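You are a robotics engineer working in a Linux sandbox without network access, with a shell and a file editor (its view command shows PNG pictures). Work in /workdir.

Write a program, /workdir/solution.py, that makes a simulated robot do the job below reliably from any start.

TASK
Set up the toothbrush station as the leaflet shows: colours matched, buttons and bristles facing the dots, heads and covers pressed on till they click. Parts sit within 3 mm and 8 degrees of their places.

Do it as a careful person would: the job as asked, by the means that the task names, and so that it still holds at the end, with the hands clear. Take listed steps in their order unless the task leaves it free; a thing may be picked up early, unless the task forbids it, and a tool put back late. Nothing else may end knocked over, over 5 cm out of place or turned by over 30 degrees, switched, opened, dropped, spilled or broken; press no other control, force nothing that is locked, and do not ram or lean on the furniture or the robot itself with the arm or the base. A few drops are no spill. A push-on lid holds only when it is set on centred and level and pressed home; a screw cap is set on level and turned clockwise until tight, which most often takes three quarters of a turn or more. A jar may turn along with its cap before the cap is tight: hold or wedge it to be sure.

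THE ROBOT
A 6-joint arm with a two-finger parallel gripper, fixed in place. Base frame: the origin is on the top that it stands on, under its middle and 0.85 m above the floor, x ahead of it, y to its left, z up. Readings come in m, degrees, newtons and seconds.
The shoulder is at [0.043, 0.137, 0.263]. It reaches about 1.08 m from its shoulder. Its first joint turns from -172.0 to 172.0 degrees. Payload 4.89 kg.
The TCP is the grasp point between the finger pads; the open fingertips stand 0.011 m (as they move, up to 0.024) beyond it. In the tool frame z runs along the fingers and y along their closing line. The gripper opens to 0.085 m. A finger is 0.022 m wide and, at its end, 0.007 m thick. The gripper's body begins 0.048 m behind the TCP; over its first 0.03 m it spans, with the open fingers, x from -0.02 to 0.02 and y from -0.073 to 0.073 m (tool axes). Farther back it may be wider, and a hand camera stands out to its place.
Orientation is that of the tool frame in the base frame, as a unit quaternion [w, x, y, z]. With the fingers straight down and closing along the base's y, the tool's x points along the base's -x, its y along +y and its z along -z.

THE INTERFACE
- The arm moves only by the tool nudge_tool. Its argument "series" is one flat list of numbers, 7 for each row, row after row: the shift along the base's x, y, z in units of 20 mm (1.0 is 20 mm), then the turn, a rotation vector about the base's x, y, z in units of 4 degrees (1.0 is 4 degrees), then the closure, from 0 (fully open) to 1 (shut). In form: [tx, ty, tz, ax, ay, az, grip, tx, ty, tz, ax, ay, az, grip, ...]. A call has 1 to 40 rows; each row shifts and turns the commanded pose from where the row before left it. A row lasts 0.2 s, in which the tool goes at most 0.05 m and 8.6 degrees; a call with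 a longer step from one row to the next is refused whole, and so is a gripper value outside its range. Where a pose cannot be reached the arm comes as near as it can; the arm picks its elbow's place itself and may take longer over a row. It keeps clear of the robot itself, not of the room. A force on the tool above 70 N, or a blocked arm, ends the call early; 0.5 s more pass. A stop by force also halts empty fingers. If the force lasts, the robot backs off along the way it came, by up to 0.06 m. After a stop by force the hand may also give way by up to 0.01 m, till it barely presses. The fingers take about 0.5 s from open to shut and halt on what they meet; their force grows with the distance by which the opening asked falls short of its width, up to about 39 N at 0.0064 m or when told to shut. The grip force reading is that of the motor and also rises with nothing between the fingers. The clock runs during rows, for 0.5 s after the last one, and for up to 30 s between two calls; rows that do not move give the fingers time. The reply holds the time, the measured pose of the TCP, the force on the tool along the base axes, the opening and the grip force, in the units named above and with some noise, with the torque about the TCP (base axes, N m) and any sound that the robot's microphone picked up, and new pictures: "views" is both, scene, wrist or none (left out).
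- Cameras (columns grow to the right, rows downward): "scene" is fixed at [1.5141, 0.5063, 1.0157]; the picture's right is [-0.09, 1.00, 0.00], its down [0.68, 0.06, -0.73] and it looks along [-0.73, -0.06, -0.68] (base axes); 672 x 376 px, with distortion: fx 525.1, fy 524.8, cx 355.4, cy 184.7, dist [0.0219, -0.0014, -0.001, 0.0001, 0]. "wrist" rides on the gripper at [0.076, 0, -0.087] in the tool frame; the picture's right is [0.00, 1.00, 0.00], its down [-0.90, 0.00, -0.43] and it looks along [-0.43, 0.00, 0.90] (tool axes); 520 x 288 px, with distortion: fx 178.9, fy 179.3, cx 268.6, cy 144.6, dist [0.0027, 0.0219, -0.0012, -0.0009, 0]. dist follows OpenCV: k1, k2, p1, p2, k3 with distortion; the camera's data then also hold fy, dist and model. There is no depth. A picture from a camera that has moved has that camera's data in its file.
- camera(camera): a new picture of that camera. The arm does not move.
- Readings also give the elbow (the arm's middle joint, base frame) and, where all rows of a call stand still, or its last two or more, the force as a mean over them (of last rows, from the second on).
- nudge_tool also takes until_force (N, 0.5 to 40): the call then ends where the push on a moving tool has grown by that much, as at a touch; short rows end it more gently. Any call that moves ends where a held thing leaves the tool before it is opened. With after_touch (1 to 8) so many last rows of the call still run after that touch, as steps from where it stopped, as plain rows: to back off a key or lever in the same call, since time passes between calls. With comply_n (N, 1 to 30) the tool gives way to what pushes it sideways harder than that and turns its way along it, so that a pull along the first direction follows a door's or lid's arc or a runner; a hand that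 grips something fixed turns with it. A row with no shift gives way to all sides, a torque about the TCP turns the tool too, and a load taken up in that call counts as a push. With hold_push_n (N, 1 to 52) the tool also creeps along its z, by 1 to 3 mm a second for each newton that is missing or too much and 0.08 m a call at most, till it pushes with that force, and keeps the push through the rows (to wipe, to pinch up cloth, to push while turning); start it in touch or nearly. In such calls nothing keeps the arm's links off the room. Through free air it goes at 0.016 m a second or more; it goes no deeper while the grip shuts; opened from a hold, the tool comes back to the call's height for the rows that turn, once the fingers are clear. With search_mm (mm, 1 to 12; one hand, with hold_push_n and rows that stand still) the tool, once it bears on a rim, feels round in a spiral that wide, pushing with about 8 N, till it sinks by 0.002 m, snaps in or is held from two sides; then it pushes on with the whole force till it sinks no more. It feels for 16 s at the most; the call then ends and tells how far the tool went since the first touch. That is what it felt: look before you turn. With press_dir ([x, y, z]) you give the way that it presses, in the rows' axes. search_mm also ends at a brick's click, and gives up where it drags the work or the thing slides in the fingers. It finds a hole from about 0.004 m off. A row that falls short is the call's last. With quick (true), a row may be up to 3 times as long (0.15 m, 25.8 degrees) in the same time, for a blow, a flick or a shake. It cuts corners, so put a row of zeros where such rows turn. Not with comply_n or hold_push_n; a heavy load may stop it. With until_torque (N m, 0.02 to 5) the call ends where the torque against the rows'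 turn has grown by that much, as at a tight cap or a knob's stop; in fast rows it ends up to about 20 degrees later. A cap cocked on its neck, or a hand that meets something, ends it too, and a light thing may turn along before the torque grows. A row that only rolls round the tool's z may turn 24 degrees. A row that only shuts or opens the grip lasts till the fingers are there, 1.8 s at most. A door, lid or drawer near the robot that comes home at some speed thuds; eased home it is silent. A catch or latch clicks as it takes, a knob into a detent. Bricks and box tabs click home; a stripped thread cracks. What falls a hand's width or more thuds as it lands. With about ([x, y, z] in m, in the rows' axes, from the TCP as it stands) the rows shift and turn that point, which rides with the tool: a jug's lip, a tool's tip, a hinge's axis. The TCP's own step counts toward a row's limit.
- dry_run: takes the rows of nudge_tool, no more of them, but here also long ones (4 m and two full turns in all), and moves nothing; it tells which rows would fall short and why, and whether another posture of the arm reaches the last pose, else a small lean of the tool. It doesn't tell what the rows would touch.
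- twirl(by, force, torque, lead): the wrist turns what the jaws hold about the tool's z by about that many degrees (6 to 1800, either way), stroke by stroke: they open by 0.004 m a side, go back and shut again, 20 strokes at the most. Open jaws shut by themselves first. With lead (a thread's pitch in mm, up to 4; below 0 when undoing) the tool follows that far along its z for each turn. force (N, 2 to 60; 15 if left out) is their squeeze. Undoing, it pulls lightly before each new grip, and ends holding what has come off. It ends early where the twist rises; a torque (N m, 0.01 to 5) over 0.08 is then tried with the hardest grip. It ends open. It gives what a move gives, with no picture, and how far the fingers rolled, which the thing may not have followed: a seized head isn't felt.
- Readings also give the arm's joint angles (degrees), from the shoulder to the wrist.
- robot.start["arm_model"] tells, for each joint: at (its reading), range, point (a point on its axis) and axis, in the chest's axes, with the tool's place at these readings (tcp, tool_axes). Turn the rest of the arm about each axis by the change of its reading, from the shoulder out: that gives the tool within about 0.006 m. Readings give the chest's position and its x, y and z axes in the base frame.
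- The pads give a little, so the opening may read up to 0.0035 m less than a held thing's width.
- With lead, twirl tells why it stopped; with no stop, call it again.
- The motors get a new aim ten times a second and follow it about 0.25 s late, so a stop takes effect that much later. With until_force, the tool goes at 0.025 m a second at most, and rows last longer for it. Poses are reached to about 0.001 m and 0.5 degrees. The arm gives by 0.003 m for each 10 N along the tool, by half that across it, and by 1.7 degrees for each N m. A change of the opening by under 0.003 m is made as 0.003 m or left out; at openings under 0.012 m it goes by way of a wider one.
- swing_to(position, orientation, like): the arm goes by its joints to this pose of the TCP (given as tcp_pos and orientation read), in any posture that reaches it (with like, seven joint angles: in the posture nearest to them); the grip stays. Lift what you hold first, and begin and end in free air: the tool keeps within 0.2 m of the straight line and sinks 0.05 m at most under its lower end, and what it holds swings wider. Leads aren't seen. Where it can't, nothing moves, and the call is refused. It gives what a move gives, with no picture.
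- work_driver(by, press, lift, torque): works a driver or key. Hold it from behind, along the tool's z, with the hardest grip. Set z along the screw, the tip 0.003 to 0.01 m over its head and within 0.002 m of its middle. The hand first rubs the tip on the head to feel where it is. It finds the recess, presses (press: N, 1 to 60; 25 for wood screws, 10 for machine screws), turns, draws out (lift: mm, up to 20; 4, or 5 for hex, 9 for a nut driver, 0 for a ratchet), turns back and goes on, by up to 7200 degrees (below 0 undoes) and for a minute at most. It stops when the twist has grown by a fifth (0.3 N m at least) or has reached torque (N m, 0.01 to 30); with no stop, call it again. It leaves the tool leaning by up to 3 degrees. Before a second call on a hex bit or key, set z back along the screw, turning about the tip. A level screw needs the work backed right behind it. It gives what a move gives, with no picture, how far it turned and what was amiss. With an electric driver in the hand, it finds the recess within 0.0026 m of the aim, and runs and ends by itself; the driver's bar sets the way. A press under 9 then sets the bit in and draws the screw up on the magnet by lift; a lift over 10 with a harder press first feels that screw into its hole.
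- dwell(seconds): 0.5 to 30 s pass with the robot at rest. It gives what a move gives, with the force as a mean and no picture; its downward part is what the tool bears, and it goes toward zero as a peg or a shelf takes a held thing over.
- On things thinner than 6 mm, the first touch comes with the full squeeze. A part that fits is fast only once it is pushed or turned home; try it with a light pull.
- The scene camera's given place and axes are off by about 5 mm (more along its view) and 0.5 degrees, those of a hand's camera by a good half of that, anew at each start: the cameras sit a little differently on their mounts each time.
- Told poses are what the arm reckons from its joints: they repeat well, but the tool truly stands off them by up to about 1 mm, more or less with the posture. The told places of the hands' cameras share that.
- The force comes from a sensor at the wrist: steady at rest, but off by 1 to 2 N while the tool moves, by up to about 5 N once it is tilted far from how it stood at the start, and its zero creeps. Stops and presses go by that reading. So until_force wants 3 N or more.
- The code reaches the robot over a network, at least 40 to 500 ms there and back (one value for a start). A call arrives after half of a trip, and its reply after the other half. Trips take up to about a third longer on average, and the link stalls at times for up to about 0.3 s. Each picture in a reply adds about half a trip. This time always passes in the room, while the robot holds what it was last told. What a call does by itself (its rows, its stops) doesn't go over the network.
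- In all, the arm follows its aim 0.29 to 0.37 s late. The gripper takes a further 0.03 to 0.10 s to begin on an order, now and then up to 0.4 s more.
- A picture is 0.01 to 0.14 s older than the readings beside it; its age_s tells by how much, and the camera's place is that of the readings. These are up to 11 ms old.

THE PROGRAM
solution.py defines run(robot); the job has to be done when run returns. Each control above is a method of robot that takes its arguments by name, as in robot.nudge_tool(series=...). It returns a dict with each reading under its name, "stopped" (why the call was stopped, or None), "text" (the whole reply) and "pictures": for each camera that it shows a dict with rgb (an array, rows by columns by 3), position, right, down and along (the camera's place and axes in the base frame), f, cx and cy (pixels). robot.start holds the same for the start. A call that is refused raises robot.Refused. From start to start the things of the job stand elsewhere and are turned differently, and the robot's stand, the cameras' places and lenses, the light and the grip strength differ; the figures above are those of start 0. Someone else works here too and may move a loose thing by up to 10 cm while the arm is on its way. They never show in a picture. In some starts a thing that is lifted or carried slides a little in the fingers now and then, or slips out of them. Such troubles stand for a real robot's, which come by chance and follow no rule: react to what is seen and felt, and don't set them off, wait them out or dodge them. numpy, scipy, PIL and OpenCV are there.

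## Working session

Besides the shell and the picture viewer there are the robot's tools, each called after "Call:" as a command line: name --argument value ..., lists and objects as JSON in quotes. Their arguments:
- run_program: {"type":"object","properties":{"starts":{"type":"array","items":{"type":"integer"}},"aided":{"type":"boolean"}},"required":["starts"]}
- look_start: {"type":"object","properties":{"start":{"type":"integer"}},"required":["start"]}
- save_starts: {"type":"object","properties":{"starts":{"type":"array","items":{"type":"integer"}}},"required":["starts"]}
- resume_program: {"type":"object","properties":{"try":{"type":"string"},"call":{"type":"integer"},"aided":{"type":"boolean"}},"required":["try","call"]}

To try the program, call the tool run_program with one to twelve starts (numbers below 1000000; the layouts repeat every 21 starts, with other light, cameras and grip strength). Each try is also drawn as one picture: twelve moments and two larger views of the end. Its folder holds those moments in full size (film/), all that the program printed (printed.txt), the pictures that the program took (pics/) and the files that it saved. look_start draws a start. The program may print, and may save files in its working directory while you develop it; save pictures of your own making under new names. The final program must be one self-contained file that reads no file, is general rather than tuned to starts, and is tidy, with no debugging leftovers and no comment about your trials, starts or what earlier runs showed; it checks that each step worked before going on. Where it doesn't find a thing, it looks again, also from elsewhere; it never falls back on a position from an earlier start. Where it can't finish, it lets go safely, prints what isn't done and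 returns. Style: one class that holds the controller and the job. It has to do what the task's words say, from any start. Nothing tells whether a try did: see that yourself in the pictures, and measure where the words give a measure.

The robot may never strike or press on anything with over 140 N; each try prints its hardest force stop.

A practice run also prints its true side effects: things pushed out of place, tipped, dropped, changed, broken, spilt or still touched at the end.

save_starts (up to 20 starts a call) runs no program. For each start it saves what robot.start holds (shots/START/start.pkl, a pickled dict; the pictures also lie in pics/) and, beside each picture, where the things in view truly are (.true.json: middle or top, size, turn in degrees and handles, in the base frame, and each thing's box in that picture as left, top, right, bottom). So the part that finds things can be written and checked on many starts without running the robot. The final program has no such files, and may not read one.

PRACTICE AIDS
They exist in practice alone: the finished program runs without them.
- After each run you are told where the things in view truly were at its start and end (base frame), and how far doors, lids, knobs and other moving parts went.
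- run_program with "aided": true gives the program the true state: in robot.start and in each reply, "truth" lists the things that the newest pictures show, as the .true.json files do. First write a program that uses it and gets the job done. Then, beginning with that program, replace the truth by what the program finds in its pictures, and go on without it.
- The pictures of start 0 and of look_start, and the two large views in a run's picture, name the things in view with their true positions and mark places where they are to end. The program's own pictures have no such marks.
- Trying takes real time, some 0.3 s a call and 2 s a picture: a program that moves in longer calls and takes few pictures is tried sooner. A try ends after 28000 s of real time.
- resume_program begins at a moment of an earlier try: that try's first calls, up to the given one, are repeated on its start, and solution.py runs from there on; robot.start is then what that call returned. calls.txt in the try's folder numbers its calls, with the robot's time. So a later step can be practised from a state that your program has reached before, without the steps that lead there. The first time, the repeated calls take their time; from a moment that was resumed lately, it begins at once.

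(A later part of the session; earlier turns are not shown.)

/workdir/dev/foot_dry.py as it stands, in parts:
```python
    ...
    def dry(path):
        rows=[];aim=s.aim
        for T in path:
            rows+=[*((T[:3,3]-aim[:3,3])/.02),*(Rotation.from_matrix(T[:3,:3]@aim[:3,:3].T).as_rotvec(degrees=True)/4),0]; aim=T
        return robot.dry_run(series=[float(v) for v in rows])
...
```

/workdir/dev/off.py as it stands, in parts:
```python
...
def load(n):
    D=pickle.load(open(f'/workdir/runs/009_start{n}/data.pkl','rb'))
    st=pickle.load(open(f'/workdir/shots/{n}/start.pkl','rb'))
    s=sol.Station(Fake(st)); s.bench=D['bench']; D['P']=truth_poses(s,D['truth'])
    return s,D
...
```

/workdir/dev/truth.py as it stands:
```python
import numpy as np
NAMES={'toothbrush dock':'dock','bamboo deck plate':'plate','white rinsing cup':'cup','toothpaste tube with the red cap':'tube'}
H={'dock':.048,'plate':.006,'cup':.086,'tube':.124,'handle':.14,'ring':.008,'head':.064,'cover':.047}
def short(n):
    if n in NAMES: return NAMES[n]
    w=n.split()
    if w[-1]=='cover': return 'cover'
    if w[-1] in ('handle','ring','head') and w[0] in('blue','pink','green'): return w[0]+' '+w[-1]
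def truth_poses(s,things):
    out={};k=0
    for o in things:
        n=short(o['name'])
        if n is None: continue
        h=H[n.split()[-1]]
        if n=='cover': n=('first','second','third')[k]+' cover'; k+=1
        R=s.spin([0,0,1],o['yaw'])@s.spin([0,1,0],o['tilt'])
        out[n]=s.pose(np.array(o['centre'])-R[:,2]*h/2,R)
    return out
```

```bash
cd /workdir; cat src/35_find.py
```

```text
    # ------------------------------------------------------------------ searching

    def probes(self, name):
        """Groups of points in and round a thing, with the paint that they show (weight over 0) or do not show."""
        kind, colour = self.kind(name), name.split()[0]
        axis = lambda *heights: [(0, 0, z) for z in heights]
        circle = lambda r, *heights, n=8: [(r * np.cos(a), r * np.sin(a), z) for z in heights
                                           for a in np.linspace(0, 2 * np.pi, n, endpoint=False)]
        frame = lambda x, y, z: [(x * i, y * j, z) for i in np.linspace(-1, 1, 7) for j in np.linspace(-1, 1, 5)
                                 if max(abs(i), abs(j)) == 1]
        if kind == "dock":
            return [(frame(0.092, 0.055, 0.034) + frame(0.05, 0.02, 0.034), "dark", 1), (frame(0.125, 0.087, 0.016), "dark", -1)]
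        if kind == "plate":
            return [(frame(0.095, 0.057, 0.006), "wood", 1), (frame(0.11, 0.073, 0.006), "wood", -0.6),
                    ([(x, y, 0.006) for x, y, _ in WELLS.values()], "wood", -0.4)]
        if kind == "leaflet":
            panel = lambda x, y: self.apply(LEAFLET, np.array(frame(x, y, 0)) + [*LEAFLET_PANEL, 0])
            return [(panel(0.05, 0.029), "wood", 1), (panel(0.066, 0.045), "wood", -1)]
        if kind in ("rack", "tray"):
            x, y = BULK[kind][0][2:]
            return [(frame(x - 0.008, y - 0.008, 0.008), "shade", -3), (frame(x + 0.012, y + 0.012, 0.008), "shade", 3)]
        if kind == "cup":
            return [(circle(0.027, 0.0858, n=16), "shade", 6), (circle(0.0215, 0.0858, n=16), "shade", -4.5),
                    (circle(0.0325, 0.0858, n=16), "shade", -1.5)]
        if kind == "tube":
            return [(circle(0.007, 0.022), "red", 1), (circle(0.024, 0.022), "red", -0.6), ([(0, -0.011, 0.065)], "red", 0.2),
                    (axis(0.1, 0.115), "pale", 0.2)]
        if kind == "handle":
            return [(axis(0.035, 0.045, 0.095, 0.105) + circle(0.009, 0.07, 0.1), colour, 1), (circle(0.025, 0.07, 0.1), colour, -0.8)]
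        if kind == "ring":
            return [(circle(0.008, 0.008), colour, 1), (axis(0.008), colour, -0.3), (circle(0.016, 0.008), colour, -0.8)]
        if kind == "head":
            return [(axis(0.01), colour, 0.5), ([(0, -0.0045, 0.058)], colour, 0.7), (axis(0.035), "pale", 0.2),
                    (circle(0.014, 0.058), colour, -0.7), (circle(0.014, 0.01), colour, -0.5)]
        return [(circle(0.007, 0.008, 0.0235, 0.039, n=4), "clear", 1), (circle(0.021, 0.012, 0.035), "clear", -0.7),
                (axis(-0.01, 0.057), "clear", -0.3)]

    def attitudes(self, name, rests):
        """The ways in which a thing may stand or lie on surfaces of these heights, in the bench's axes."""
        kind = self.kind(name)
        if kind in ("rack", "tray", "leaflet"):
            return [self.upright([0, 0, 0], turn) for turn in range(-24, 25, 4)]
        if kind in ("dock", "plate"):
            heights = [0] if kind == "dock" else [0.003, 0.018, 0.034]
            return [self.upright([0, 0, z], turn) for z in heights for turn in range(0, 360, 6)]
        turns = range(0, 360, 45) if kind in ("head", "tube") else [0]
        standing = [self.upright([0, 0, z], turn) for z in rests for turn in turns]
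        lying = [self.lying(name, [0, 0, z], self.spin(UP, turn) @ self.spin([0, 1, 0], 90))
                 for z in rests for turn in range(0, 360, 15)]
        return standing + lying

    def lying(self, name, spot, rotation):
        """The pose of a part that lies with its middle over a spot."""
        return self.pose(spot + BULK[self.kind(name)][0][2] * UP, rotation) @ self.pose(-self.middle(name, np.eye(4)))

    def scan(self, name, views, area, rests, count):
        """The likeliest poses of a thing within an area of the bench (left, front, right, back), by its paints."""
        step = 0.005 if self.kind(name) in ("dock", "plate", "leaflet", "rack", "tray") else 0.0025
        attitudes, probes = self.attitudes(name, rests), self.probes(name)
        cells = [[np.round(self.apply(T, points) / [step, step, 0.004]).astype(int) for points, _, _ in probes] for T in attitudes]
        pad = max(np.abs(group[:, :2]).max() for groups in cells for group in groups)
        u, v = np.meshgrid(*(low + step * np.arange(-pad, int((high - low) / step) + pad)
                             for low, high in zip(area[:2], area[2:])))
        sights, slices = {}, {}

        def level(paint, k):
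            if k not in sights:
                points = self.apply(self.bench, np.dstack([u, v, np.full(u.shape, 0.004 * k)])).astype(np.float32)
                pixels = [self.project(view, points) for view in views]
                sights[k] = [(p, self.sample(self.layer(view, "free hand") * self.layer(view, "free load"), p)
                              / ((points - view.told[:3, 3]) ** 2).sum(2)) for view, p in zip(views, pixels)]
            if (paint, k) not in slices:
                total = sum(w * self.sample(self.layer(view, "match " + paint), p) for view, (p, w) in zip(views, sights[k]))
                weight = sum(w for _, w in sights[k])
                slices[paint, k] = np.float32(np.where(weight > 0.1, total / (weight + 1e-6), 0.7 * (paint == "shade")))
            return slices[paint, k]

        rows, columns = u.shape[0] - 2 * pad, u.shape[1] - 2 * pad
        scores = np.zeros((len(attitudes), rows, columns), np.float32)
        for score, groups in zip(scores, cells):
            for group, (_, paint, weight) in zip(groups, probes):
                for i, j, k in group:
                    score += weight / len(group) * level(paint, k)[pad + j:pad + j + rows, pad + i:pad + i + columns]
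        found = []
        standing = np.array([self.tilt(T) < 30 for T in attitudes])
        for group in (np.flatnonzero(standing), np.flatnonzero(~standing)):
            best = scores[group].max(0, initial=0)
            j, i = np.nonzero((best == ndimage.maximum_filter(best, 9)) & (best > 0.12))
            for k in np.argsort(-best[j, i])[:20]:
                T = attitudes[group[scores[group, j[k], i[k]].argmax()]]
                found.append((best[j[k], i[k]], self.bench @ self.moved(T, [area[0] + i[k] * step, area[1] + j[k] * step, 0])))
        found.sort(key=lambda pair: -pair[0])
        return [(score, T) for score, T in found if self.vacant(name, T)][:count]

    def vacant(self, name, T):
        """Whether a part could be at a pose without being inside something else."""
        if any(decoy == name and np.linalg.norm(self.middle(name, T) - place) < 0.02 for decoy, place in self.decoys):
            return False
        if self.kind(name) not in GRIPS:
            return True
        return self.distance(self.middle(name, T), (name, "rack", "tray", "clutter")) > 0.5 * BULK[self.kind(name)][0][2]

    def settle_on(self, name, T, views, slack=1.0):
        """Fit a thing's outline near a pose in which it stands or lies; slack is how doubtful that pose is."""
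        if self.kind(name) not in GRIPS:
            return self.refine(name, T, views, (0.01, 0.01, 0.0001, 0.05, 0.05, 5), self.bench[:3, :3], 0.005 * slack)
        if 30 < self.tilt(T) < 150:
            axes = self.spin(UP, self.bearing(T[:3, 2]))
            return self.refine(name, T, views, (0.005, 0.005, 0.002, 12, 2, 10), axes, 0.004 * slack)
        return self.refine(name, T, views, (0.005, 0.005, 0.002, 0.5, 0.5, 12), np.eye(3), 0.004 * slack)

    def dome_odds(self, T, views):
        """Odds that a cover's dome is at the end that its pose says: its wall ends in a seam 7 mm short of there."""
        steps = 0
        for view in views:
            eye = self.apply(np.linalg.inv(T), view.told[:3, 3])
            z, angle = np.meshgrid(np.arange(-6, 101) / 2000, np.arctan2(eye[1], eye[0]) + np.linspace(-1, 1, 25))
            wall = self.apply(T, np.dstack([0.0128 * np.cos(angle), 0.0128 * np.sin(angle), z]))
            pixels = self.project(view, wall)
            seen = self.sample(self.layer(view, "free hand"), pixels).min(1) > 0.99
            if seen.sum() > 8:
                steps = steps + np.median(np.gradient(self.sample(np.float32(view.rgb), pixels[seen]), axis=1), axis=0)
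        steps = np.linalg.norm(steps + np.zeros((107, 3)), axis=1) + 0.1
        said, other = (np.minimum(edge[:13], edge[80:93]).max() for edge in (steps, steps[::-1]))
        return said / other

    def orient(self, name, T, views):
        """The best fit among the turns and ends-over of a thing that look much alike, with its margin over the rest."""
        kind = self.kind(name)
        turns = {"dock": 2, "plate": 2, "handle": 10, "head": 6, "tube": 8}.get(kind, 1)
        poses = [T @ self.upright([0, 0, 0], 360 * k / turns) for k in range(turns)]
        if kind in ("cover", "cup") or kind in ("handle", "head") and self.tilt(T) > 30:
            over = self.pose(2 * self.middle(name, np.eye(4)), self.spin([1, 0, 0], 180))
            poses += [pose @ over for pose in poses]
        fits = [self.settle_on(name, pose, views) for pose in poses]
        most = max(fit.count for fit in fits) + 1
        for fit in fits:
            fit.merit = (fit.share - 0.35) * fit.count / most
            if kind == "cover":
                fit.merit += np.log(self.dome_odds(fit.pose, views)) / 16
        best = max(fits, key=lambda fit: fit.merit)
        best.margin = best.merit - max((fit.merit for fit in fits if np.trace(fit.pose[:3, :3].T @ best.pose[:3, :3]) < 2.7),
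                                       default=-1)
        return best

    def enough(self, name):
        """The least share of a thing's outline that has to be found to believe in it."""
        return 0.6 if name in ("dock", "plate") else 0.45

    def detect(self, name, views, area):
        """Find a thing in pictures; None if nothing in the area looks enough like it."""
        fits = []
        for score, T in self.scan(name, views, area, (0.004,), 5):
            fit = self.settle_on(name, T, views, 1.8)
            fits.append((min(score, 0.8) + fit.share + 0.1 * (self.tilt(T) < 30), fit.pose))
        fits = [self.orient(name, T, views) for _, T in sorted(fits, key=lambda pair: -pair[0])[:2]]
        fits = [fit for fit in fits if fit.share > self.enough(name) and self.vacant(name, fit.pose)]
        return max(fits, key=lambda fit: fit.share + 0.1 * (self.tilt(fit.pose) < 30), default=None)
```

```bash
cd /workdir; cat src/40_hands.py
```

```text
    # ------------------------------------------------------------ planning a hold

    def grasps(self, name):
        """Ways to hold a part as it stands or lies: the tool's pose in the part's frame, and what goes with it."""
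        T, kind, found = self.poses[name], self.kind(name), []

        def add(point, width, R, depth, cost, style, play=0.014):
            found.append(SimpleNamespace(pose=self.pose(point + R[:, 2] * (depth - self.tip(width)), R), width=width,
                                         opening=min(width + play, 0.085), cost=cost + 150 * (0.0095 - depth),
                                         pitch=180 - self.tilt(R), style=(point[2], depth, *style)))

        if kind == "plate":
            for (left, right), side in product((("cup", "tube"), ("blue handle", "pink handle")), (90, -90)):
                (a, y, ra), (b, _, rb) = WELLS[left], WELLS[right]
                add(np.array([(a + ra + b - rb) / 2, y, 0.006]), b - rb - a - ra, self.hand(side), 0.0055,
                    left != "cup", (left, side), 0.014)
            return found
        lying, depths = 30 < self.tilt(T) < 150, (0.0095, 0.005, 0.001, -0.003)
        for height, width, turns, pitches in GRIPS[kind]:
            if lying:
                turns = self.bearing(T[2, :3]) + np.array([0, 180, 15, -15, 165, 195])
            if self.tilt(T) > 30:
                pitches = (28, 36, 45, 55, 65, 90, 115, 125, 135, 144, 152)
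            for turn, pitch, flip in product(turns, pitches, (False, True)):
                R = self.hand(turn, pitch, flip)
                cost = pitch / 30 if pitch <= 20 else 2 + abs(pitch - 45) / 30
                for depth in depths if pitch > 20 else depths[:1] * (pitch > 0 or not flip):
                    add(np.array([0, 0, height]), width, R, depth, cost + 8 * abs(T[2, :3] @ R[:, 1]), (pitch, flip))
        if lying and kind == "cover":
            for side, lean, flip, depth in product((90, -90), (20, 35, 45, 55, 62), (False, True), depths):
                R = T[:3, :3].T @ self.hand(self.bearing(T[:3, 2]) + side, lean, flip)
                add(np.array([0, 0, 0.0235]), 0.047, R, depth, 6, (side, lean, flip))
        return found

    def rate(self, tools, grasps, skip):
        """What it costs to work at tool poses, leaving upward or back along the fingers; infinite if it can't be."""
        steps = (0.025, 0.06)
        q = self.solve(np.array([tools] + [self.moved(tools, d * UP) for d in steps]
                                + [tools @ self.pose([0, 0, -d]) for d in steps]))
        openings = np.array([grasp.opening for grasp in grasps])
        cost = np.full((2, len(grasps)), np.inf)
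        for opening in set(openings):
            these = (openings == opening) & (np.ptp(q[:3, :, 5], axis=0) < 60)
            if these.any():
                room = self.clearance(q[:, these].reshape(-1, 6), opening, skip).reshape(len(q), these.sum(), -1)
                room = np.array([room[:3].min(0), room[[0, 3, 4]].min(0)])
                least = room.min(2)
                tight = np.sqrt(np.exp(-np.maximum(room, 0) / 0.005).sum(2)) + 2500 * np.clip(0.001 - least, 0, None)
                cost[:, these] = np.where(least > -0.0025, 2 * tight + np.abs(q[0, these, 5]) / 200
                                          + np.clip(35 - q[0, these, 2], 0, None) / 20, np.inf)
        return cost

    def way_out(self, tool, grasp, skip):
        """The direction in which the open hand best leaves a part, and comes to it."""
        upward, backward = self.rate(tool[None], [grasp], skip)[:, 0]
        return UP if upward < backward else -tool[:3, 2]

    def plan(self, name, ends, free_turn=True):
        """Grasps with the part's end pose, best first. ends(grasp) lists the poses in which a grasp may leave it."""
        T, skip = self.poses[name], self.pierced(name)
        grasps = [grasp for grasp in self.grasps(name) if len(ends(grasp))]
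        if not grasps:
            return []
        costs = self.rate(T @ np.array([g.pose for g in grasps]), grasps, skip).min(0) + [g.cost for g in grasps]
        options, styles = [], set()
        for k in np.argsort(costs)[:np.isfinite(costs).sum()]:
            if not (free_turn and grasps[k].style in styles):
                styles.add(grasps[k].style)
                options += [(costs[k] + np.linalg.norm((end - T)[:3, :3]) / 5, grasps[k], end) for end in ends(grasps[k])]
        if not options:
            return []
        costs, grasps, ends = zip(*options)
        tools = np.array([end @ g.pose for g, end in zip(grasps, ends)])
        costs = costs + self.rate(tools, grasps, (name, *skip)).min(0)
        return [(grasps[k], ends[k]) for k in np.argsort(costs)[:np.isfinite(costs).sum()]]

    @staticmethod
    def pierced(name):
        """The things into whose holes the fingers go to hold a part."""
        return ("plate", "dock") if name == "plate" else ()

    def turned(self, T):
        """A pose with every turn about its own axis."""
        return T @ np.array([self.upright([0, 0, 0], turn) for turn in ANY_TURN])

    def plan_fitting(self, name, any_turn):
        kind, seat = self.kind(name), self.seat(name)
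        seats = self.turned(seat) if any_turn else [seat]
        return self.plan(name, lambda grasp: seats if grasp.pitch < SEATS[kind][4] + 1 else [], any_turn)

    def plan_standing(self, name, spot):
        stands = self.turned(self.pose(spot))
        return self.plan(name, lambda grasp: stands if grasp.pitch < 70 else [])

    def plan_laying(self, name, spot):
        """Lay a part down with its top toward the arm, from where it is easily stood up."""
        T, kind = self.poses[name], self.kind(name)

        def ends(grasp):
            closing = T[:3, :3] @ grasp.pose[:3, 1]
            R = T[:3, :3] if self.tilt(T) < 150 else self.spin(closing, 90) @ T[:3, :3]
            if (R @ grasp.pose[:3, 2])[2] > 0:
                R = self.spin(closing, 180) @ R
            turns = self.bearing(-spot) - self.bearing(R[:, 2]) + np.arange(-30, 106, 15)
            return [self.pose(spot + BULK[kind][-1][2] * UP, self.spin(UP, turn) @ R)
                    @ self.pose([0, 0, -BULK[kind][-1][1] / 2]) for turn in turns]

        return self.plan(name, ends)

    def free_spots(self, name):
        """Places on the worktop or a tray, in easy reach, with most room round them."""
        u, v = np.meshgrid(np.arange(-0.26, 0.3, 0.01), np.arange(-0.19, -0.035, 0.01))
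        spots = self.apply(self.bench, np.c_[u.ravel(), v.ravel(), 0 * u.ravel()])
        spots[:, 2] = self.floor(spots)
        height = np.array([0.03, 0.06, 0.1])
        room = (self.distance(spots + height[:, None, None] * UP, (name,)) / np.sqrt(height[:, None] / 0.1)).min(0)
        around = np.concatenate([r * self.turned(np.eye(4))[::2, :3, 0] for r in (0.008, 0.015, 0.022, 0.029)])
        flat = (self.distance(spots + 0.004 * UP + around[:, None], (name,)) > 0.003).all(0)
        room = np.where(flat, room - 0.05 * np.abs(np.hypot(*spots[:, :2].T) - 0.8), -1)
        chosen = []
        while len(chosen) < 4 and room.max() > 0:
            chosen.append(spots[room.argmax()])
            room[np.linalg.norm(spots - chosen[-1], axis=1) < 0.05] = -1
        return chosen

    def floor(self, points):
        """Height of the worktop or the tray under points."""
        height = np.zeros(np.shape(points)[:-1])
        for name in {"rack", "tray"} & set(self.poses):
            _, top, *half = BULK[name][0]
            height[(np.abs(self.apply(np.linalg.inv(self.poses[name]), points)[..., :2]) < half).all(-1)] = top
        return height

    def carrier(self, name):
        kind = SEATS[self.kind(name)][0]
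        if kind == "dock":
            return kind
        return (COLOURS[COVERS.index(name)] if name in COVERS else name.split()[0]) + " " + kind

    def seat(self, name):
        """The pose in which a part belongs. A head's turn is midway between its handle's and the dock's."""
        x, y, _ = WELLS.get(name, (0, 0, 0))
        T, dock = self.poses[self.carrier(name)], self.poses["dock"]
        return T @ self.upright([x, y, SEATS[self.kind(name)][1]], self.wrap(self.heading(dock) - self.heading(T)) / 2)

    # ------------------------------------------------------------ taking and setting down

    def take(self, name, grasp, views):
        """Pick a part up, after a last look at it from just above."""
        T = self.poses[name]
        out = self.way_out(T @ grasp.pose, grasp, self.pierced(name))
        self.set_gap(grasp.opening)
        if not self.travel(self.moved(T @ grasp.pose, 0.06 * out), rest=4):
            raise Setback("no clear way to the " + name)
        last = self.snap()
        fit = self.settle_on(name, T, [last])
        if fit.count > 40 and fit.share < 0.6 * self.enough(name) or not self.examine(name, views + [last]):
            raise Setback("the " + name + " is no longer where it was")
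        T = self.carried(T, self.poses[name], name)
        goal = T @ grasp.pose
        self.settle(self.moved(goal, 0.035 * out), out)
        if self.glide(goal, 0.005, rest=2, until_force=6):
            raise Setback("the hand met something on its way to the " + name)
        self.grip(name)
        if abs(self.gap - grasp.width) > (0.011 if name == "tube" else 0.007):
            raise Setback("the " + name + " is not in the hand")
        self.held, self.grasp, self.in_hand = name, grasp, np.linalg.inv(self.tool) @ T
        self.in_hand[1, 3] = np.linalg.inv(grasp.pose)[1, 3]
        grasp.gap, grasp.source = self.gap, T
        if self.shift(0.03 * UP, 0.005) or self.shift(0.025 * UP, 0.01, rest=4):
            raise Setback("the " + name + " did not come up")
        self.check_load()

    def grip(self, name):
        """Shut the fingers; on the soft tube only until they hold it."""
        if name != "tube":
            return self.set_gap(0)
        for gap in np.arange(self.gap - 0.0064, 0, -0.0032):
            self.set_gap(gap)
            if self.reading["finger_force"] > 11.5:
                break

    def holding(self):
        return self.gap > self.grasp.gap - 0.005 and self.reading["finger_force"] > 5

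    def check_load(self):
        """See that the part is still in the hand and how it sits there now. Gives the picture."""
        name, view = self.held, self.snap()
        if not self.holding():
            raise Setback("the " + name + " slipped out")
        leeway = (0.004, 0.004, 0.0003, 1, 2, 5) if name == "plate" else (0.001, 0.0003, 0.0005, 0.5, 1.5, 10 if name == "tube" else 2)
        fit = self.refine(name, self.tool @ self.in_hand, [view], leeway, self.tool[:3, :3], 0.008 if name == "plate" else 0.004)
        self.trace("load", name, fit, view)
        if name in ("plate", "tube") and fit.share > 0.35:
            self.in_hand = np.linalg.inv(self.tool) @ fit.pose
        return view

    def carried(self, before, after, name):
        """A newly measured pose, turned about its own axis like the earlier one if the part is round."""
        if self.kind(name) not in ROUND:
            return after
        return after @ self.pose(rotation=self.spin(UP, self.heading(np.linalg.inv(after) @ before)))

    def tool_for(self, T):
        """The tool pose that brings the held part to a pose."""
        return T @ np.linalg.inv(self.in_hand)

    def rise_over(self, T):
        """How far the held part stands above a pose."""
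        return (self.tool @ self.in_hand)[2, 3] - T[2, 3]

    def hover(self, T, height):
        """Carry the held part to a height above a pose and check it there. Gives the picture."""
        if not self.travel(self.moved(self.tool_for(T), height * UP), rest=4):
            raise Setback("no clear way for the " + self.held)
        return self.check_load()

    def lower(self, T, height):
        """Lower the held part from a height onto a pose until it touches; gives how far above the pose that was."""
        self.settle(self.moved(self.tool_for(T), height * UP))
        touched = self.glide(self.moved(self.tool_for(T), -0.012 * UP), 0.004, until_force=5)
        if not self.holding():
            raise Setback("the " + self.held + " slipped out")
        return self.rise_over(T) if touched else -np.inf

    def push(self, force, **options):
        """Press straight down; True if something clicked."""
        self.follow([self.aim] * 10, hold_push_n=force, press_dir=[0, 0, -1], **options)
        return any("snap" in sound or "click" in sound for sound in self.sounds)

    def insert(self, name, turn):
        """Bring the held part onto its seat, turned so on it, press it on if it is one that clicks, and let go."""
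        kind = self.kind(name)
        _, _, lead, caught, _ = SEATS[kind]
        ground = "dock" if name == "plate" else "plate"
        for attempt in range(3):
            if attempt or name == "plate":
                self.locate(ground if SEATS[kind][0] == "dock" else self.carrier(name))
            view = self.hover(self.seat(name) @ turn, lead + 0.02)
            if name != "plate" and not self.examine(ground, [view]):
                self.locate(ground)
                continue
            end = self.seat(name) @ turn
            self.sounds.clear()
            rise = self.lower(end, lead + 0.004)
            if caught < rise < lead + 0.008:
                self.push(10, search_mm=4)
                rise = self.rise_over(end)
            self.trace("touch", name, rise)
            if -0.011 < rise < caught:
                if kind in PRESSED and any(self.push(force) for force in (22, 36, 50)):
                    self.clicked.add(name)
                return self.release(end)
            self.glide(self.moved(self.aim, (lead + 0.02 - max(rise, -0.012)) * UP), 0.005)
        raise Setback("the " + name + " does not go into its place")

    def press_top(self, name):
        """Press a loosely set part home with the tips of the shut fingers."""
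        top = self.apply(self.seat(name), [0, 0, BULK[self.kind(name)][-1][1] + self.tip(0)])
        self.set_gap(0)
        for azimuth in (90, -90, 0, 180):
            tool = self.pose(top + 0.03 * UP, self.hand(self.heading(self.poses["dock"]) + azimuth))
            if self.travel(tool):
                self.sounds.clear()
                if self.shift(-0.035 * UP, 0.004, until_force=5) and any(self.push(force) for force in (30, 52)):
                    self.clicked.add(name)
                self.glide(tool, 0.005)
                return
        raise Setback("no clear way to the " + name)

    def set_down(self, T):
        self.hover(T, 0.04)
        self.lower(T, 0.015)
        self.release(T)

    def park(self):
        """Set the held part down at a free spot, or else where it came from."""
        name, ends = self.held, [self.grasp.source]
        if name != "plate" and self.grasp.pitch < 70:
            ends = [end for spot in self.free_spots(name) for end in self.turned(self.pose(spot))] + ends
        costs = self.rate(self.tool_for(np.array(ends)), [self.grasp] * len(ends), (name,)).min(0)
        costs[-1] = min(costs[-1] + 10, 1e6)
        self.set_down(ends[np.argmin(costs)])

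    def release(self, T):
        """Open the fingers a little over a pose and draw them back."""
        name, self.held = self.held, None
        here = self.tool @ self.in_hand
        self.poses[name] = self.moved(T, (here[:3, 3] - T[:3, 3]) * [1, 1, 0])
        self.set_gap(self.grasp.opening)
        out = self.way_out(self.tool, self.grasp, self.pierced(name))
        self.shift(0.02 * out, 0.005)
        self.shift(0.04 * out, 0.012)

    def trace(self, *what):
        pass
```

```bash
cd /workdir; cat src/50_see.py src/60_job.py
```

```text
    # ------------------------------------------------------------------ measuring

    def survey(self):
        """Find the leaflet, which tells how the bench runs, and then all the things of the job."""
        scene = self.robot.start["pictures"]["scene"]
        eye, along = np.array(scene["position"]), np.array(scene["along"])
        centre = eye - along * eye[2] / along[2]
        self.bench = self.upright(centre, self.bearing(centre)) @ self.pose([0, 0.11, 0])
        block = lambda left, front, right, back, top: (
            self.bench @ self.pose([(left + right) / 2, (front + back) / 2, top / 2]),
            np.array([right - left, back - front, top]) / 2, False)
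        self.fixtures["clutter"] = [block(-0.35, -0.3, 0.6, 0.4, 0.3)]
        self.shift(max(0.36 - self.tool[2, 3], 0) * UP)
        for u in (-0.05, -0.2, 0.1):
            views = self.visit(self.pose(self.apply(self.bench, [u, -0.15, 0.45]), self.hand(self.heading(self.bench) + 90, -10)))
            if views:
                self.balance(views[0])
                leaflet = self.detect("leaflet", views, (-0.35, -0.25, 0.35, 0.25))
                if leaflet:
                    break
        else:
            raise Setback("the leaflet is not to be seen")
        self.bench = leaflet.pose
        self.fixtures["leaflet"] = [(self.bench @ LEAFLET @ self.pose([0, 0.152, -0.006]), np.array([0.213, 0.156, 0.008]), False)]
        clutter = [block(-0.55, 0.02, -0.21, 0.4, 0.16), block(-0.55, 0.22, 0.8, 0.4, 0.22), block(-0.8, 0.33, 0.8, 0.6, 1.2)]
        self.fixtures["clutter"] = clutter + [block(*BENCH, 0.15)]
        self.find_all(views + self.overview())
        self.fixtures["clutter"] = clutter
        self.calibrate()

    def visit(self, tool):
        """The picture from a tool pose, in a list that is empty if the hand can't go there."""
        free = self.clearance(self.solve(tool[None]), self.gap, load=self.load()).min() > 0.014
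        return [self.snap()] if free and self.travel(tool, rest=4) else []

    def overview(self, seen=()):
        """Pictures along the whole bench: from the front, or else from other sides than those seen."""
        front = self.unit(UP - 0.5 * self.bench[:3, 1])
        places = sorted((self.apply(self.bench, [u, -0.08, 0]) for u in (-0.27, -0.04, 0.19, 0.38)),
                        key=lambda place: np.linalg.norm(place - self.tool[:3, 3]))
        return [view for place in places
                for view in self.look(place, 1, (-0.06, 0, 0.25), seen=seen, leans=(0, 15, 30),
                                      prefer=lambda rays: -3 * rays @ (UP if seen else front))]

    def around(self, point, reach):
        """The part of the bench round a point."""
        u, v, _ = self.apply(np.linalg.inv(self.bench), point)
        return u - reach, v - reach, u + reach, v + reach

    def find_all(self, views):
        """Find every thing in the pictures of the bench, looking again for what they don't show."""
        def find(name, *areas):
            for again in (False, True):
                if again:
                    views.extend(self.overview(seen=views))
                for area in (*areas, BENCH):
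                    fit = self.detect(name, views, area)
                    if fit:
                        self.poses[name] = fit.pose
                        return fit.pose
            raise Setback("the " + name + " is not to be seen")

        find("dock")
        plate = find("plate")
        self.fit_camera(views)
        handles = [find(colour + " handle")[:3, 3] for colour in COLOURS]
        rack = self.around(np.median(handles, axis=0) - 0.058 * self.bench[:3, 1], 0.1)
        for name, area in (("rack", np.add(rack, [0.06, 0.06, -0.06, -0.06])),
                           ("tray", self.around(self.apply(plate, [0.042, 0.036, 0]), 0.04))):
            fit = self.detect(name, views, area)
            if fit:
                self.poses[name] = fit.pose
        for name in ORDER:
            if name not in self.poses:
                find(name, *[rack] * (self.kind(name) in ("ring", "head")))

    def fit_camera(self, views):
        """Fit the dock, the plate and the seat of the hand's camera together; gives the lesser share found."""
        for reach in (0.009, 0.003):
            fits = self.fit({name: (self.poses[name], np.eye(3), (0.02, 0.02, 0.0001, 0.1, 0.1, 10))
                             for name in ("dock", "plate")}, views, reach, True)
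            self.poses.update({name: fit.pose for name, fit in fits.items()})
            for view in views:
                view.maps.pop("free hand", None)
        return min(fit.share for fit in fits.values())

    def calibrate(self):
        """Find how the hand's camera really sits, from close pictures of the dock and the plate."""
        stations = [("plate", 0.1, 0), ("dock", 0.22, 90)] + [("dock", 0.11, azimuth) for azimuth in (90, 0, -90, 180)]
        for _ in range(3):
            views = []
            for name, height, azimuth in stations:
                for change in (0, 25, -25, 50, -50):
                    rotation = self.hand(self.heading(self.bench) + azimuth + change)
                    view = self.visit(self.pose(self.poses[name][:3, 3] + height * UP, rotation))
                    if view:
                        views += view
                        break
            mount = self.mount
            if self.fit_camera(views) > 0.75:
                return
            self.mount = mount
            for name in ("dock", "plate"):
                self.locate(name)
        raise Setback("the hand's camera can't be checked against the dock and the plate")

    def inspect(self, name, count=2, seen=()):
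        """Close pictures of a thing, from the sides that tell most about it."""
        T, kind = self.poses[name], self.kind(name)
        spot = (0.02, 0, 0.06) if kind in ("ring", "head", "cover") else (0.01, 0, 0.09)
        if self.held == "plate":
            spot = (0.03, 0.17, 0.13)
        prefer = None
        if kind in ("handle", "tube") and self.tilt(T) < 30:
            prefer = lambda rays: 4 * np.maximum(rays @ T[:3, 1], -0.6)
        return self.look(self.middle(name, T), count, spot, (name,), seen, prefer=prefer)

    def examine(self, name, views):
        """Measure a thing near where it is believed to be; False if the pictures don't show it there."""
        fit = self.settle_on(name, self.poses[name], views)
        if fit.share < self.enough(name):
            return False
        self.update(name, fit.pose)
        return True

    def update(self, name, T):
        """Note a thing's new pose. The fitted plate stands for the dock, and what is set on it goes along."""
        if name == "plate" and name in self.done:
            change = T @ np.linalg.inv(self.poses[name])
            if np.abs(self.apply(change - np.eye(4), self.apply(T, np.array(PINS)))).max() > 0.0015:
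                self.poses.update({part: change @ self.poses[part] for part in self.done})
            self.poses["dock"] = T @ self.pose([0, 0, -SEATS["plate"][1]])
        self.poses[name] = T

    def locate(self, name):
        """Measure a thing from close by, and search for it if it is not where it was. Gives the pictures."""
        seen = []
        for _ in range(5):
            if name not in self.lost:
                views = self.inspect(name)
                fit = self.orient(name, self.poses[name], views)
                if fit.share > self.enough(name) and fit.margin < 0.06:
                    views += self.inspect(name, seen=views)
                    fit = self.orient(name, fit.pose, views)
                if fit.share > self.enough(name):
                    self.update(name, fit.pose)
                    return views
                self.lost.add(name)
                if seen:
                    self.decoys.append((name, self.middle(name, self.poses[name])))
            views = self.overview(seen)
            seen = seen + views
            fit = self.detect(name, seen, self.around(self.poses[name][:3, 3], 0.14)) or self.detect(name, seen, BENCH)
            if fit:
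                self.update(name, fit.pose)
                self.lost.remove(name)
        raise Setback("the " + name + " is not to be found")

    # -------------------------------------------------------------------- the job

    def run(self):
        try:
            self.survey()
            for name in ORDER:
                if self.kind(name) == "handle" and not any(self.kind(part) == "handle" for part in self.done):
                    for cover in COVERS:
                        if self.tilt(self.poses[cover]) > 30:
                            self.persist(self.stand_up, cover)
                self.persist(self.install, name)
                self.done.append(name)
        except (Setback, self.robot.Refused) as trouble:
            print("Stopped:", trouble)
        self.withdraw()
        left = [name for name in ORDER if name not in self.done]
        print("Not done: " + ", ".join(left) if left else "The toothbrush station is set up.")

    def persist(self, step, name):
        """Repeat a step until it finds its work done, clearing up after each setback."""
        setbacks = 0
        for rounds in range(12):
            try:
                if step(name, rounds):
                    return
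            except (Setback, self.robot.Refused) as trouble:
                print("Setback:", trouble)
                setbacks += 1
                self.recover()
                if setbacks > 5:
                    break
        raise Setback("the " + name + " could not be put in its place")

    def install(self, name, rounds):
        """Look at a part and, unless it is in its place, bring it one move nearer to that."""
        kind = self.kind(name)
        if SEATS[kind][0] != "dock" and self.off_seat(name)[0] > 0.015:
            self.locate(self.carrier(name))
        self.set_gap(0.085)
        views = self.locate(name)
        distance, turn = self.off_seat(name)
        if name in self.clicked or kind not in PRESSED and distance < 0.003 and turn < min(3.5 + rounds / 2, 6.5):
            return True
        if kind in PRESSED and distance < 0.012 and turn < 6.5:
            self.press_top(name)
            return False
        options = self.plan_fitting(name, kind in ROUND)
        if not options and kind in ("handle", "tube"):
            options = self.plan_fitting(name, True)
        if options:
            grasp, end = options[0]
            self.take(name, grasp, views)
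            self.insert(name, np.linalg.inv(self.seat(name)) @ end)
        else:
            self.restage(name, views)
        return False

    def stand_up(self, name, rounds):
        """Look at a part and, unless it stands upright, bring it one move nearer to that."""
        self.set_gap(0.085)
        views = self.locate(name)
        if self.tilt(self.poses[name]) < 30:
            return True
        self.restage(name, views)
        return False

    def off_seat(self, name):
        """How far a part is from its place: distance and degrees."""
        off = np.linalg.inv(self.seat(name)) @ self.poses[name]
        return np.linalg.norm(off[:3, 3]), max(self.tilt(off), 0 if self.kind(name) in ROUND else abs(self.heading(off)))

    def restage(self, name, views):
        """Stand a part at a free spot, or else lay it there so that it can be stood up next."""
        spots = self.free_spots(name)
        for plan, spot in product((self.plan_standing, self.plan_laying), spots):
            options = plan(name, spot)
            if options:
                grasp, end = options[0]
                self.take(name, grasp, views)
                return self.set_down(end)
        raise Setback("the hand can't get at the " + name)

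    def recover(self):
        """Set down what is still held, open the hand and draw it back."""
        if self.held and not self.holding():
            self.poses[self.held] = self.upright(self.tool[:3, 3] * [1, 1, 0])
            self.lost.add(self.held)
            self.held = None
        if self.held:
            self.park()
        else:
            self.set_gap(max(self.gap, 0.085 * (1 - self.closure)) + 0.008)
            self.shift(0.04 * UP, until_force=10)

    def withdraw(self):
        """End with the hand empty and clear of everything."""
        try:
            if self.held:
                self.recover()
            self.travel(self.pose(self.apply(self.bench, [-0.1, -0.2, 0.4]), self.hand(self.heading(self.bench) + 90)))
        except (Setback, self.robot.Refused) as trouble:
            print("The hand could not be drawn back:", trouble)
```

```bash
cd /workdir; cat dev/foot_dev.py; cat build.sh; cat dev/foot_dry.py
```

```text
import sys, os, time, pickle, copy, traceback
sys.path.insert(0, '/workdir/dev')
from devtools import *
from truth import truth_poses, short, H


class Dev(Station):
    def __init__(s, robot):
        s.log = open('dev.log', 'w'); s.true = {}; s.kept = []; s.raw = []; s.notes = []
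        super().__init__(robot)
        s.learn(robot.start, 'start')

    def say(s, *a):
        print(f"[{s.robot.n} {s.reading['time_s']:.0f}s]", *a, file=s.log, flush=True)

    def learn(s, reply, why=''):
        s.fresh = set()
        for o in reply.get('truth') or []:
            n = short(o['name'])
            if n is None: continue
            c = np.array(o['centre'])
            if n == 'cover':
                known = [k for k in s.true if k.startswith('cover')]
                free = [k for k in known if k not in s.fresh]
                if why == 'start' or len(known) < 3 and min([np.linalg.norm(s.true[k][0] - c) for k in known] + [1]) > .02: n = f'cover{len(known)}'
                else:
                    n = min(free, key=lambda k: np.linalg.norm(s.true[k][0] - c))
                    if np.linalg.norm(s.true[n][0] - c) > .004 and getattr(s, 'lastcover', None) in free: n = s.lastcover
            if n in s.true and np.linalg.norm(s.true[n][0] - c) > .004 and n != getattr(s, 'touched', None) and not (n.startswith('cover') and 'cover' in str(getattr(s, 'touched', ''))):
                s.say('!!! MOVED', n, (s.true[n][0] * 1000).round(), '->', (c * 1000).round(), o['yaw'], o['tilt']); s.notes.append('moved ' + n)
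            s.true[n] = c, o['yaw'], o['tilt']; s.fresh.add(n)

    def err(s, name, T):
        k = s.kind(name)
        if k not in H: return ''
        m = s.apply(T, [0, 0, H[k] / 2])
        keys = [q for q in s.true if q.startswith('cover')] if k == 'cover' else [name] * (name in s.true)
        if not keys: return ''
        key = min(keys, key=lambda q: np.linalg.norm(s.true[q][0] - m)); c, yaw, tilt = s.true[key]
        if k == 'cover': s.nearcover = key
        y = '' if k in ROUND else f' y{s.wrap(s.heading(T) - yaw):.0f}'
        return f"err{((m - c) * 1000).round(1)}{y} t{s.tilt(T):.0f}/{tilt}" + ('' if key in s.fresh else ' (old)')

    def snap(s):
        r = s.robot.camera(camera='wrist'); s.learn(r); v = s.view_of(r['pictures']['wrist'])
        w = copy.copy(v); w.maps = {}; w.n = s.robot.n; w.truth = r.get('truth'); w.held = s.held; w.in_hand = s.in_hand; s.kept.append(w)
        return v

    def keep(s, tag):
        d = {k: v for k, v in s.__dict__.items() if k not in ('robot', 'models', 'log', 'kept')}
        pickle.dump(d, open(f'ck_{s.robot.n}.pkl', 'wb')); s.say('== ck', tag)
        pickle.dump(s.kept, open(f'views_{s.robot.n}.pkl', 'wb')); s.kept = []

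    def survey(s):
        if s.poses: return
        super().survey(); s.say('mount', d6(s, s.mount, np.eye(4)), 'bench', s.bench[:3, 3], s.heading(s.bench))
        for n, T in s.poses.items(): s.say('  found', n, s.err(n, T))

    def persist(s, step, name):
        if name in s.done: s.done.remove(name); return
        s.keep(step.__name__ + ' ' + name); super().persist(step, name)

    def detect(s, name, views, area):
        f = super().detect(name, views, area)
        if f is None or s.done: s.say('detect', name, f and (round(f.share, 2), f.count, s.err(name, f.pose)))
        return f

    def fit_camera(s, views):
        r = super().fit_camera(views); s.say('camera', len(views), round(r, 2), d6(s, s.mount, np.eye(4))); return r

    def orient(s, name, T, views):
        f = super().orient(name, T, views)
        if sys._getframe(1).f_code.co_name == 'locate': s.say('locate', name, len(views), f'share {f.share:.2f} n{f.count} margin {f.margin:.2f}', s.err(name, f.pose))
        return f

    def examine(s, name, views):
        f = s.settle_on(name, s.poses[name], views); s.say('examine', name, len(views), f'share {f.share:.2f} n{f.count}', s.err(name, f.pose))
        return super().examine(name, views)

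    def off_seat(s, name):
        r = super().off_seat(name)
        if r[0] < .015: s.say('off seat', name, f'{r[0] * 1000:.1f}mm {r[1]:.1f}deg')
        return r

    def take(s, name, grasp, views):
        s.touched = name; s.err(name, s.poses[name])
        if 'cover' in name: s.lastcover = getattr(s, 'nearcover', None)
        s.say('take', name, np.round(np.array(grasp.style[:2], float), 4), grasp.style[2:]); super().take(name, grasp, views); s.say('  gap', s.gap, s.reading['finger_force'])

    def push(s, force, **o):
        z = s.tool[2, 3]; r = super().push(force, **o); s.say('push', force, o, r, f'{(s.tool[2, 3] - z) * 1000:.1f}mm', s.reading.get('mean force'), s.reading['stopped'] or ''); return r

    def recover(s):
        s.say('SETBACK', sys.exc_info()[1], s.sounds); s.notes.append(str(sys.exc_info()[1])[:90]); super().recover()

    def trace(s, what, name, *a):
        if what == 'load':
            f = a[0]; s.say('load', name, 'kept', s.err(name, s.tool @ s.in_hand), '| fit', s.err(name, f.pose), f'share {f.share:.2f} n{f.count}')
        elif what == 'touch': s.say('touch', name, f'{a[0] * 1000:.1f}')
        else: s.say(what, name, *a)

    def verdict(s):
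        s.touched = 'cover'; r = s.robot.camera(camera='scene'); s.learn(r)
        if 'dock' not in s.true: return
        s.learn(s.robot.camera(camera='wrist'))
        c, yaw, _ = s.true['dock']; D = s.upright(c * [1, 1, 0], yaw); out = []
        for n in ORDER:
            k = s.kind(n); x, y, _ = WELLS.get(n if k not in ('ring', 'head', 'cover') else s.carrier(n), (0, 0, 0))
            want = s.apply(D, [x, y, SEATS[k][1] + .014 * (SEATS[k][0] != 'dock') + H[k] / 2])
            key = min((q for q in s.true if q.startswith('cover')), key=lambda q: np.linalg.norm(s.true[q][0] - want)) if k == 'cover' else n
            c, yw, tl = s.true[key]; e = np.linalg.norm(c - want) * 1000; a = 0 if k in ROUND else s.wrap(yw - yaw)
            out.append(f"{n[0] + k[:3]} {e:.1f}" + (f"/{a:.0f}" if k not in ROUND else '') + (f" t{tl}" if tl > 1 else '') + ('!!' if e > 2.9 or abs(a) > 7 or tl > 7 else ''))
        s.say('VERDICT', ' | '.join(out)); print(' | '.join(out))


def run(robot):
    s = Dev(Logged(robot))
    if os.path.exists('/workdir/tmp/resume.txt') and robot.start['time_s'] > 0:
        restore(s, open('/workdir/tmp/resume.txt').read().strip()); s.robot.n = 1000
    try:
        s.run()
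    except Exception:
        s.say(traceback.format_exc()); print(traceback.format_exc()[-600:])
    s.keep('end'); s.verdict(); print('notes', s.notes, 'cpu', round(time.process_time()))
#!/bin/bash
cd /workdir; cat src/*.py ${1:-dev/foot_final.py} > solution.py; python3 -c "import ast;ast.parse(open('solution.py').read())"; wc -l solution.py

import sys,pickle; sys.path.insert(0,'/workdir/dev')
from devtools import *
def run(robot):
    s=Station(robot); s.shift([0,0,.06]); s.travel(s.pose([.5,-.1,.3],s.hand(0)))
    def dry(path):
        rows=[];aim=s.aim
        for T in path:
            rows+=[*((T[:3,3]-aim[:3,3])/.02),*(Rotation.from_matrix(T[:3,:3]@aim[:3,:3].T).as_rotvec(degrees=True)/4),0]; aim=T
        return robot.dry_run(series=[float(v) for v in rows])
    rng=np.random.default_rng(1); out=[]; s.limits[2]=12,175
    while len(out)<220:
        R=s.hand(rng.uniform(0,360),rng.choice([0,15,30,45]),rng.random()<.5); y=rng.uniform(-.2,.15); z=rng.choice([.02,.1,.15,.25])
        line=[s.pose([x,y,z],R) for x in np.arange(.52,.2,-.01)]; q=s.solve(np.array(line))
        n=np.argmax(np.isnan(q).any(1)) if np.isnan(q).any() else len(q)
        if n<8 or np.ptp(q[:n,5])>120: continue
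        pre=list(s.forward(np.linspace(s.joints(),q[0],7))[0][1:])
        t=dry(pre+line[:n])['text']; out.append((q[:n],t))
    pickle.dump(out,open('dry.pkl','wb'))
```

```bash
cd /workdir; cat dev/off.py dev/devtools.py dev/truth.py; python3 - <<'E'
import pickle,re,collections
D=pickle.load(open('runs/016_start10/dry.pkl','rb'))
for q,t in D[:8]: print(len(q), q[-1].round(), repr(t[:600])); print()
E
```

```text
import sys,pickle,glob,os,time,importlib.util,numpy as np,cv2
sys.path.insert(0,'/workdir/dev')
from truth import *
np.set_printoptions(precision=4,suppress=True,linewidth=170)
src=''.join(open(f).read() for f in sorted(glob.glob('/workdir/src/*.py')))
open('/workdir/tmp/sol.py','w').write(src); sys.path.insert(0,'/workdir/tmp')
import sol
class Fake:
    def __init__(s,start): s.start=start
def load(n):
    D=pickle.load(open(f'/workdir/runs/009_start{n}/data.pkl','rb'))
    st=pickle.load(open(f'/workdir/shots/{n}/start.pkl','rb'))
    s=sol.Station(Fake(st)); s.bench=D['bench']; D['P']=truth_poses(s,D['truth'])
    return s,D
SETS=(3,5,6,8,11,12,13,14)
def grid(ims,cols,out='/workdir/tmp/a.png'):
    h=max(i.shape[0] for i in ims); w=max(i.shape[1] for i in ims)
    ims=[cv2.copyMakeBorder(i if i.ndim==3 else np.dstack([i]*3),0,h-i.shape[0],0,w-i.shape[1],0) for i in ims]
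    while len(ims)%cols: ims.append(np.zeros_like(ims[0]))
    cv2.imwrite(out,np.vstack([np.hstack(ims[i:i+cols]) for i in range(0,len(ims),cols)])[:,:,::-1])
def crop(im,c,r,sc):
    im=cv2.copyMakeBorder(im,300,300,300,300,0); x,y=int(c[0])+300,int(c[1])+300
    return cv2.resize(im[y-r:y+r,x-r:x+r],None,fx=sc,fy=sc,interpolation=cv2.INTER_CUBIC)
def overlay(s,name,T,v,r=45,sc=4,c=None):
    c=s.project(v,s.middle(name,T)) if c is None else c
    im=crop(v.rgb,c,r,sc); P,px,n,pt=s.outline(name,T,v)
    for p,k in zip(px,pt):
        q=((p-[int(c[0])-r,int(c[1])-r]+.5)*sc-.5); cv2.circle(im,(int(q[0]*16),int(q[1]*16)),14,(255,255,0) if k!='any' else (255,0,0),-1,cv2.LINE_AA,4)
    return im
FLAT=(.02,.02,.0002,.1,.1,10)
def calib(s,D):
    s.balance(D['high'][0]); s.poses=dict(D['P'])
    vs=D['cal']+D['over'][1:3]+D['plate']
    r=s.fit({k:(D['P'][k],np.eye(3),FLAT) for k in('dock','plate')},vs,0.009,True)
    r=s.fit({k:(r[k][0],np.eye(3),FLAT) for k in('dock','plate')},vs,0.003,True)
    for v in sum((v for v in D.values() if isinstance(v,list) and v and hasattr(v[0],'maps')),[]): v.maps={}
    return r
def err(s,T,G):
    return np.r_[(T[:3,3]-G[:3,3])*1000,s.wrap(s.heading(T)-s.heading(G)),s.tilt(T)]
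import numpy as np,pickle,time,sys
from truth import *
np.set_printoptions(precision=1,suppress=True,linewidth=200)
def setup(s,P):
    s.poses=P; hd=round(s.heading(P['plate'])/45)*45; c=sum(P[k+' ring'][:3,3] for k in ('blue','pink','green'))/3; B=s.upright([0,0,0],hd)
    v=(c@B[:3,1]+P['plate'][:3,3]@B[:3,1])/2+0.085; u=(P['plate'][:3,3]@B[:3,0]+c@B[:3,0])/2-0.675
    s.bench=s.upright(s.apply(B,[u,v,0]),hd)
    s.fixtures['leaflet']=[(s.bench@s.pose([.68,.165,.135],s.spin([1,0,0],-26)),np.array([.225,.015,.16]),False)]
    s.fixtures['clutter']=[(s.bench@s.pose([.3,.25,.08]),np.array([.17,.16,.08]),False)]
    P['tray']=P['plate']@s.pose([.042,.035,0]); P['tray'][2,3]=0
    P['rack']=s.upright(c*[1,1,0],s.heading(P['blue ring']))@s.pose([0,.06,0]); P['dock'][2,3]=0
def d6(s,A,B):
    """A relative to B, mm and degrees, in B's axes"""
    from scipy.spatial.transform import Rotation
    D=np.linalg.inv(B)@A; return np.r_[D[:3,3]*1000,Rotation.from_matrix(D[:3,:3]).as_rotvec(degrees=True)]
class Logged:
    def __init__(s,r): s.r=r; s.start=r.start; s.Refused=r.Refused; s.n=0; s.f=open('calls.log','w'); s.last=None
    def __getattr__(s,k):
        def call(**a):
            x=getattr(s.r,k)(**a); s.n+=1; s.last=x
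            if k=='camera': print(s.n,'cam',file=s.f,flush=True); return x
            known=('time_s','tcp_pos','orient','ft_','finger_','joint','elbow','chest','mean force','stopped')
            extra=[l for l in x['text'].splitlines() if not l.startswith(known)]
            print(s.n,x['time_s'],len(a.get('series',[]))//7,{q:v for q,v in a.items() if q!='series'} or '',x['tcp_pos'],'F',x['ft_force'],x.get('mean force',''),'g',x['finger_gap'],x['finger_force'],(x['stopped'] or '')[:70],extra or '',file=s.f,flush=True)
            return x
        return call
def save(s,n,tag=''):
    pickle.dump({k:v for k,v in s.__dict__.items() if k not in('robot','models') and not callable(v)},open(f'ck_{n}.pkl','wb')); print(f'[{n}] {tag}')
def restore(s,path):
    d=pickle.load(open(path,'rb'))
    for k in('reading','tool','gap'): d.pop(k,None)
    s.__dict__.update(d)
import numpy as np
NAMES={'toothbrush dock':'dock','bamboo deck plate':'plate','white rinsing cup':'cup','toothpaste tube with the red cap':'tube'}
H={'dock':.048,'plate':.006,'cup':.086,'tube':.124,'handle':.14,'ring':.008,'head':.064,'cover':.047}
def short(n):
    if n in NAMES: return NAMES[n]
    w=n.split()
    if w[-1]=='cover': return 'cover'
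    if w[-1] in ('handle','ring','head') and w[0] in('blue','pink','green'): return w[0]+' '+w[-1]
def truth_poses(s,things):
    out={};k=0
    for o in things:
        n=short(o['name'])
        if n is None: continue
        h=H[n.split()[-1]]
        if n=='cover': n=('first','second','third')[k]+' cover'; k+=1
        R=s.spin([0,0,1],o['yaw'])@s.spin([0,1,0],o['tilt'])
        out[n]=s.pose(np.array(o['centre'])-R[:,2]*h/2,R)
    return out
32 [  2. -12. 131.  73.  92.  -2.] 'every row is in reach'

23 [ -56.   11.  139.  105.   82. -172.] 'every row is in reach'

27 [-45.  46. 175. 221.  90. 117.] "would fall short: row 25, 26, 27, 28, 29, 30, 31, 32, 33 (row 25: the arm would meet the robot's body; short by 0.004 m and 0.0 degrees; another posture of the arm reaches the last pose)"

32 [-69. -52. 144.  77.  92.  -8.] "would fall short: row 38 (row 38: the arm would meet the robot's body; short by 0.008 m and 0.0 degrees; no clear posture reaches the last pose from here; it does with the tool turned by [-7.0, 13.0, 4.0] degrees about the base axes)"

32 [-100.  -43.  167.  111.   82.   31.] "would fall short: row 28, 29, 30, 31, 32, 33, 34, 35, 36, 37, 38 (row 28: the arm would meet the robot's body; short by 0.006 m and 0.0 degrees; no clear posture reaches the last pose from here; it does with the tool turned by [10.0, 11.0, 4.0] degrees about the base axes)"

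32 [  3. -28. 167. 139.  90. -87.] "would fall short: row 31, 32, 33, 34, 35, 36, 37, 38 (row 31: the arm would meet the robot's body; short by 0.004 m and 0.0 degrees; another posture of the arm reaches the last pose)"

32 [-82. -56. 162. 106.  90. -68.] "would fall short: row 33, 34, 35, 36, 37, 38 (row 33: the arm would meet the robot's body; short by 0.004 m and 0.0 degrees; no clear posture reaches the last pose from here; it does with the tool turned by [4.0, 15.0, 0.0] degrees about the base axes)"

32 [ -95.  -41.  142.   88.   83. -153.] 'every row is in reach'
```

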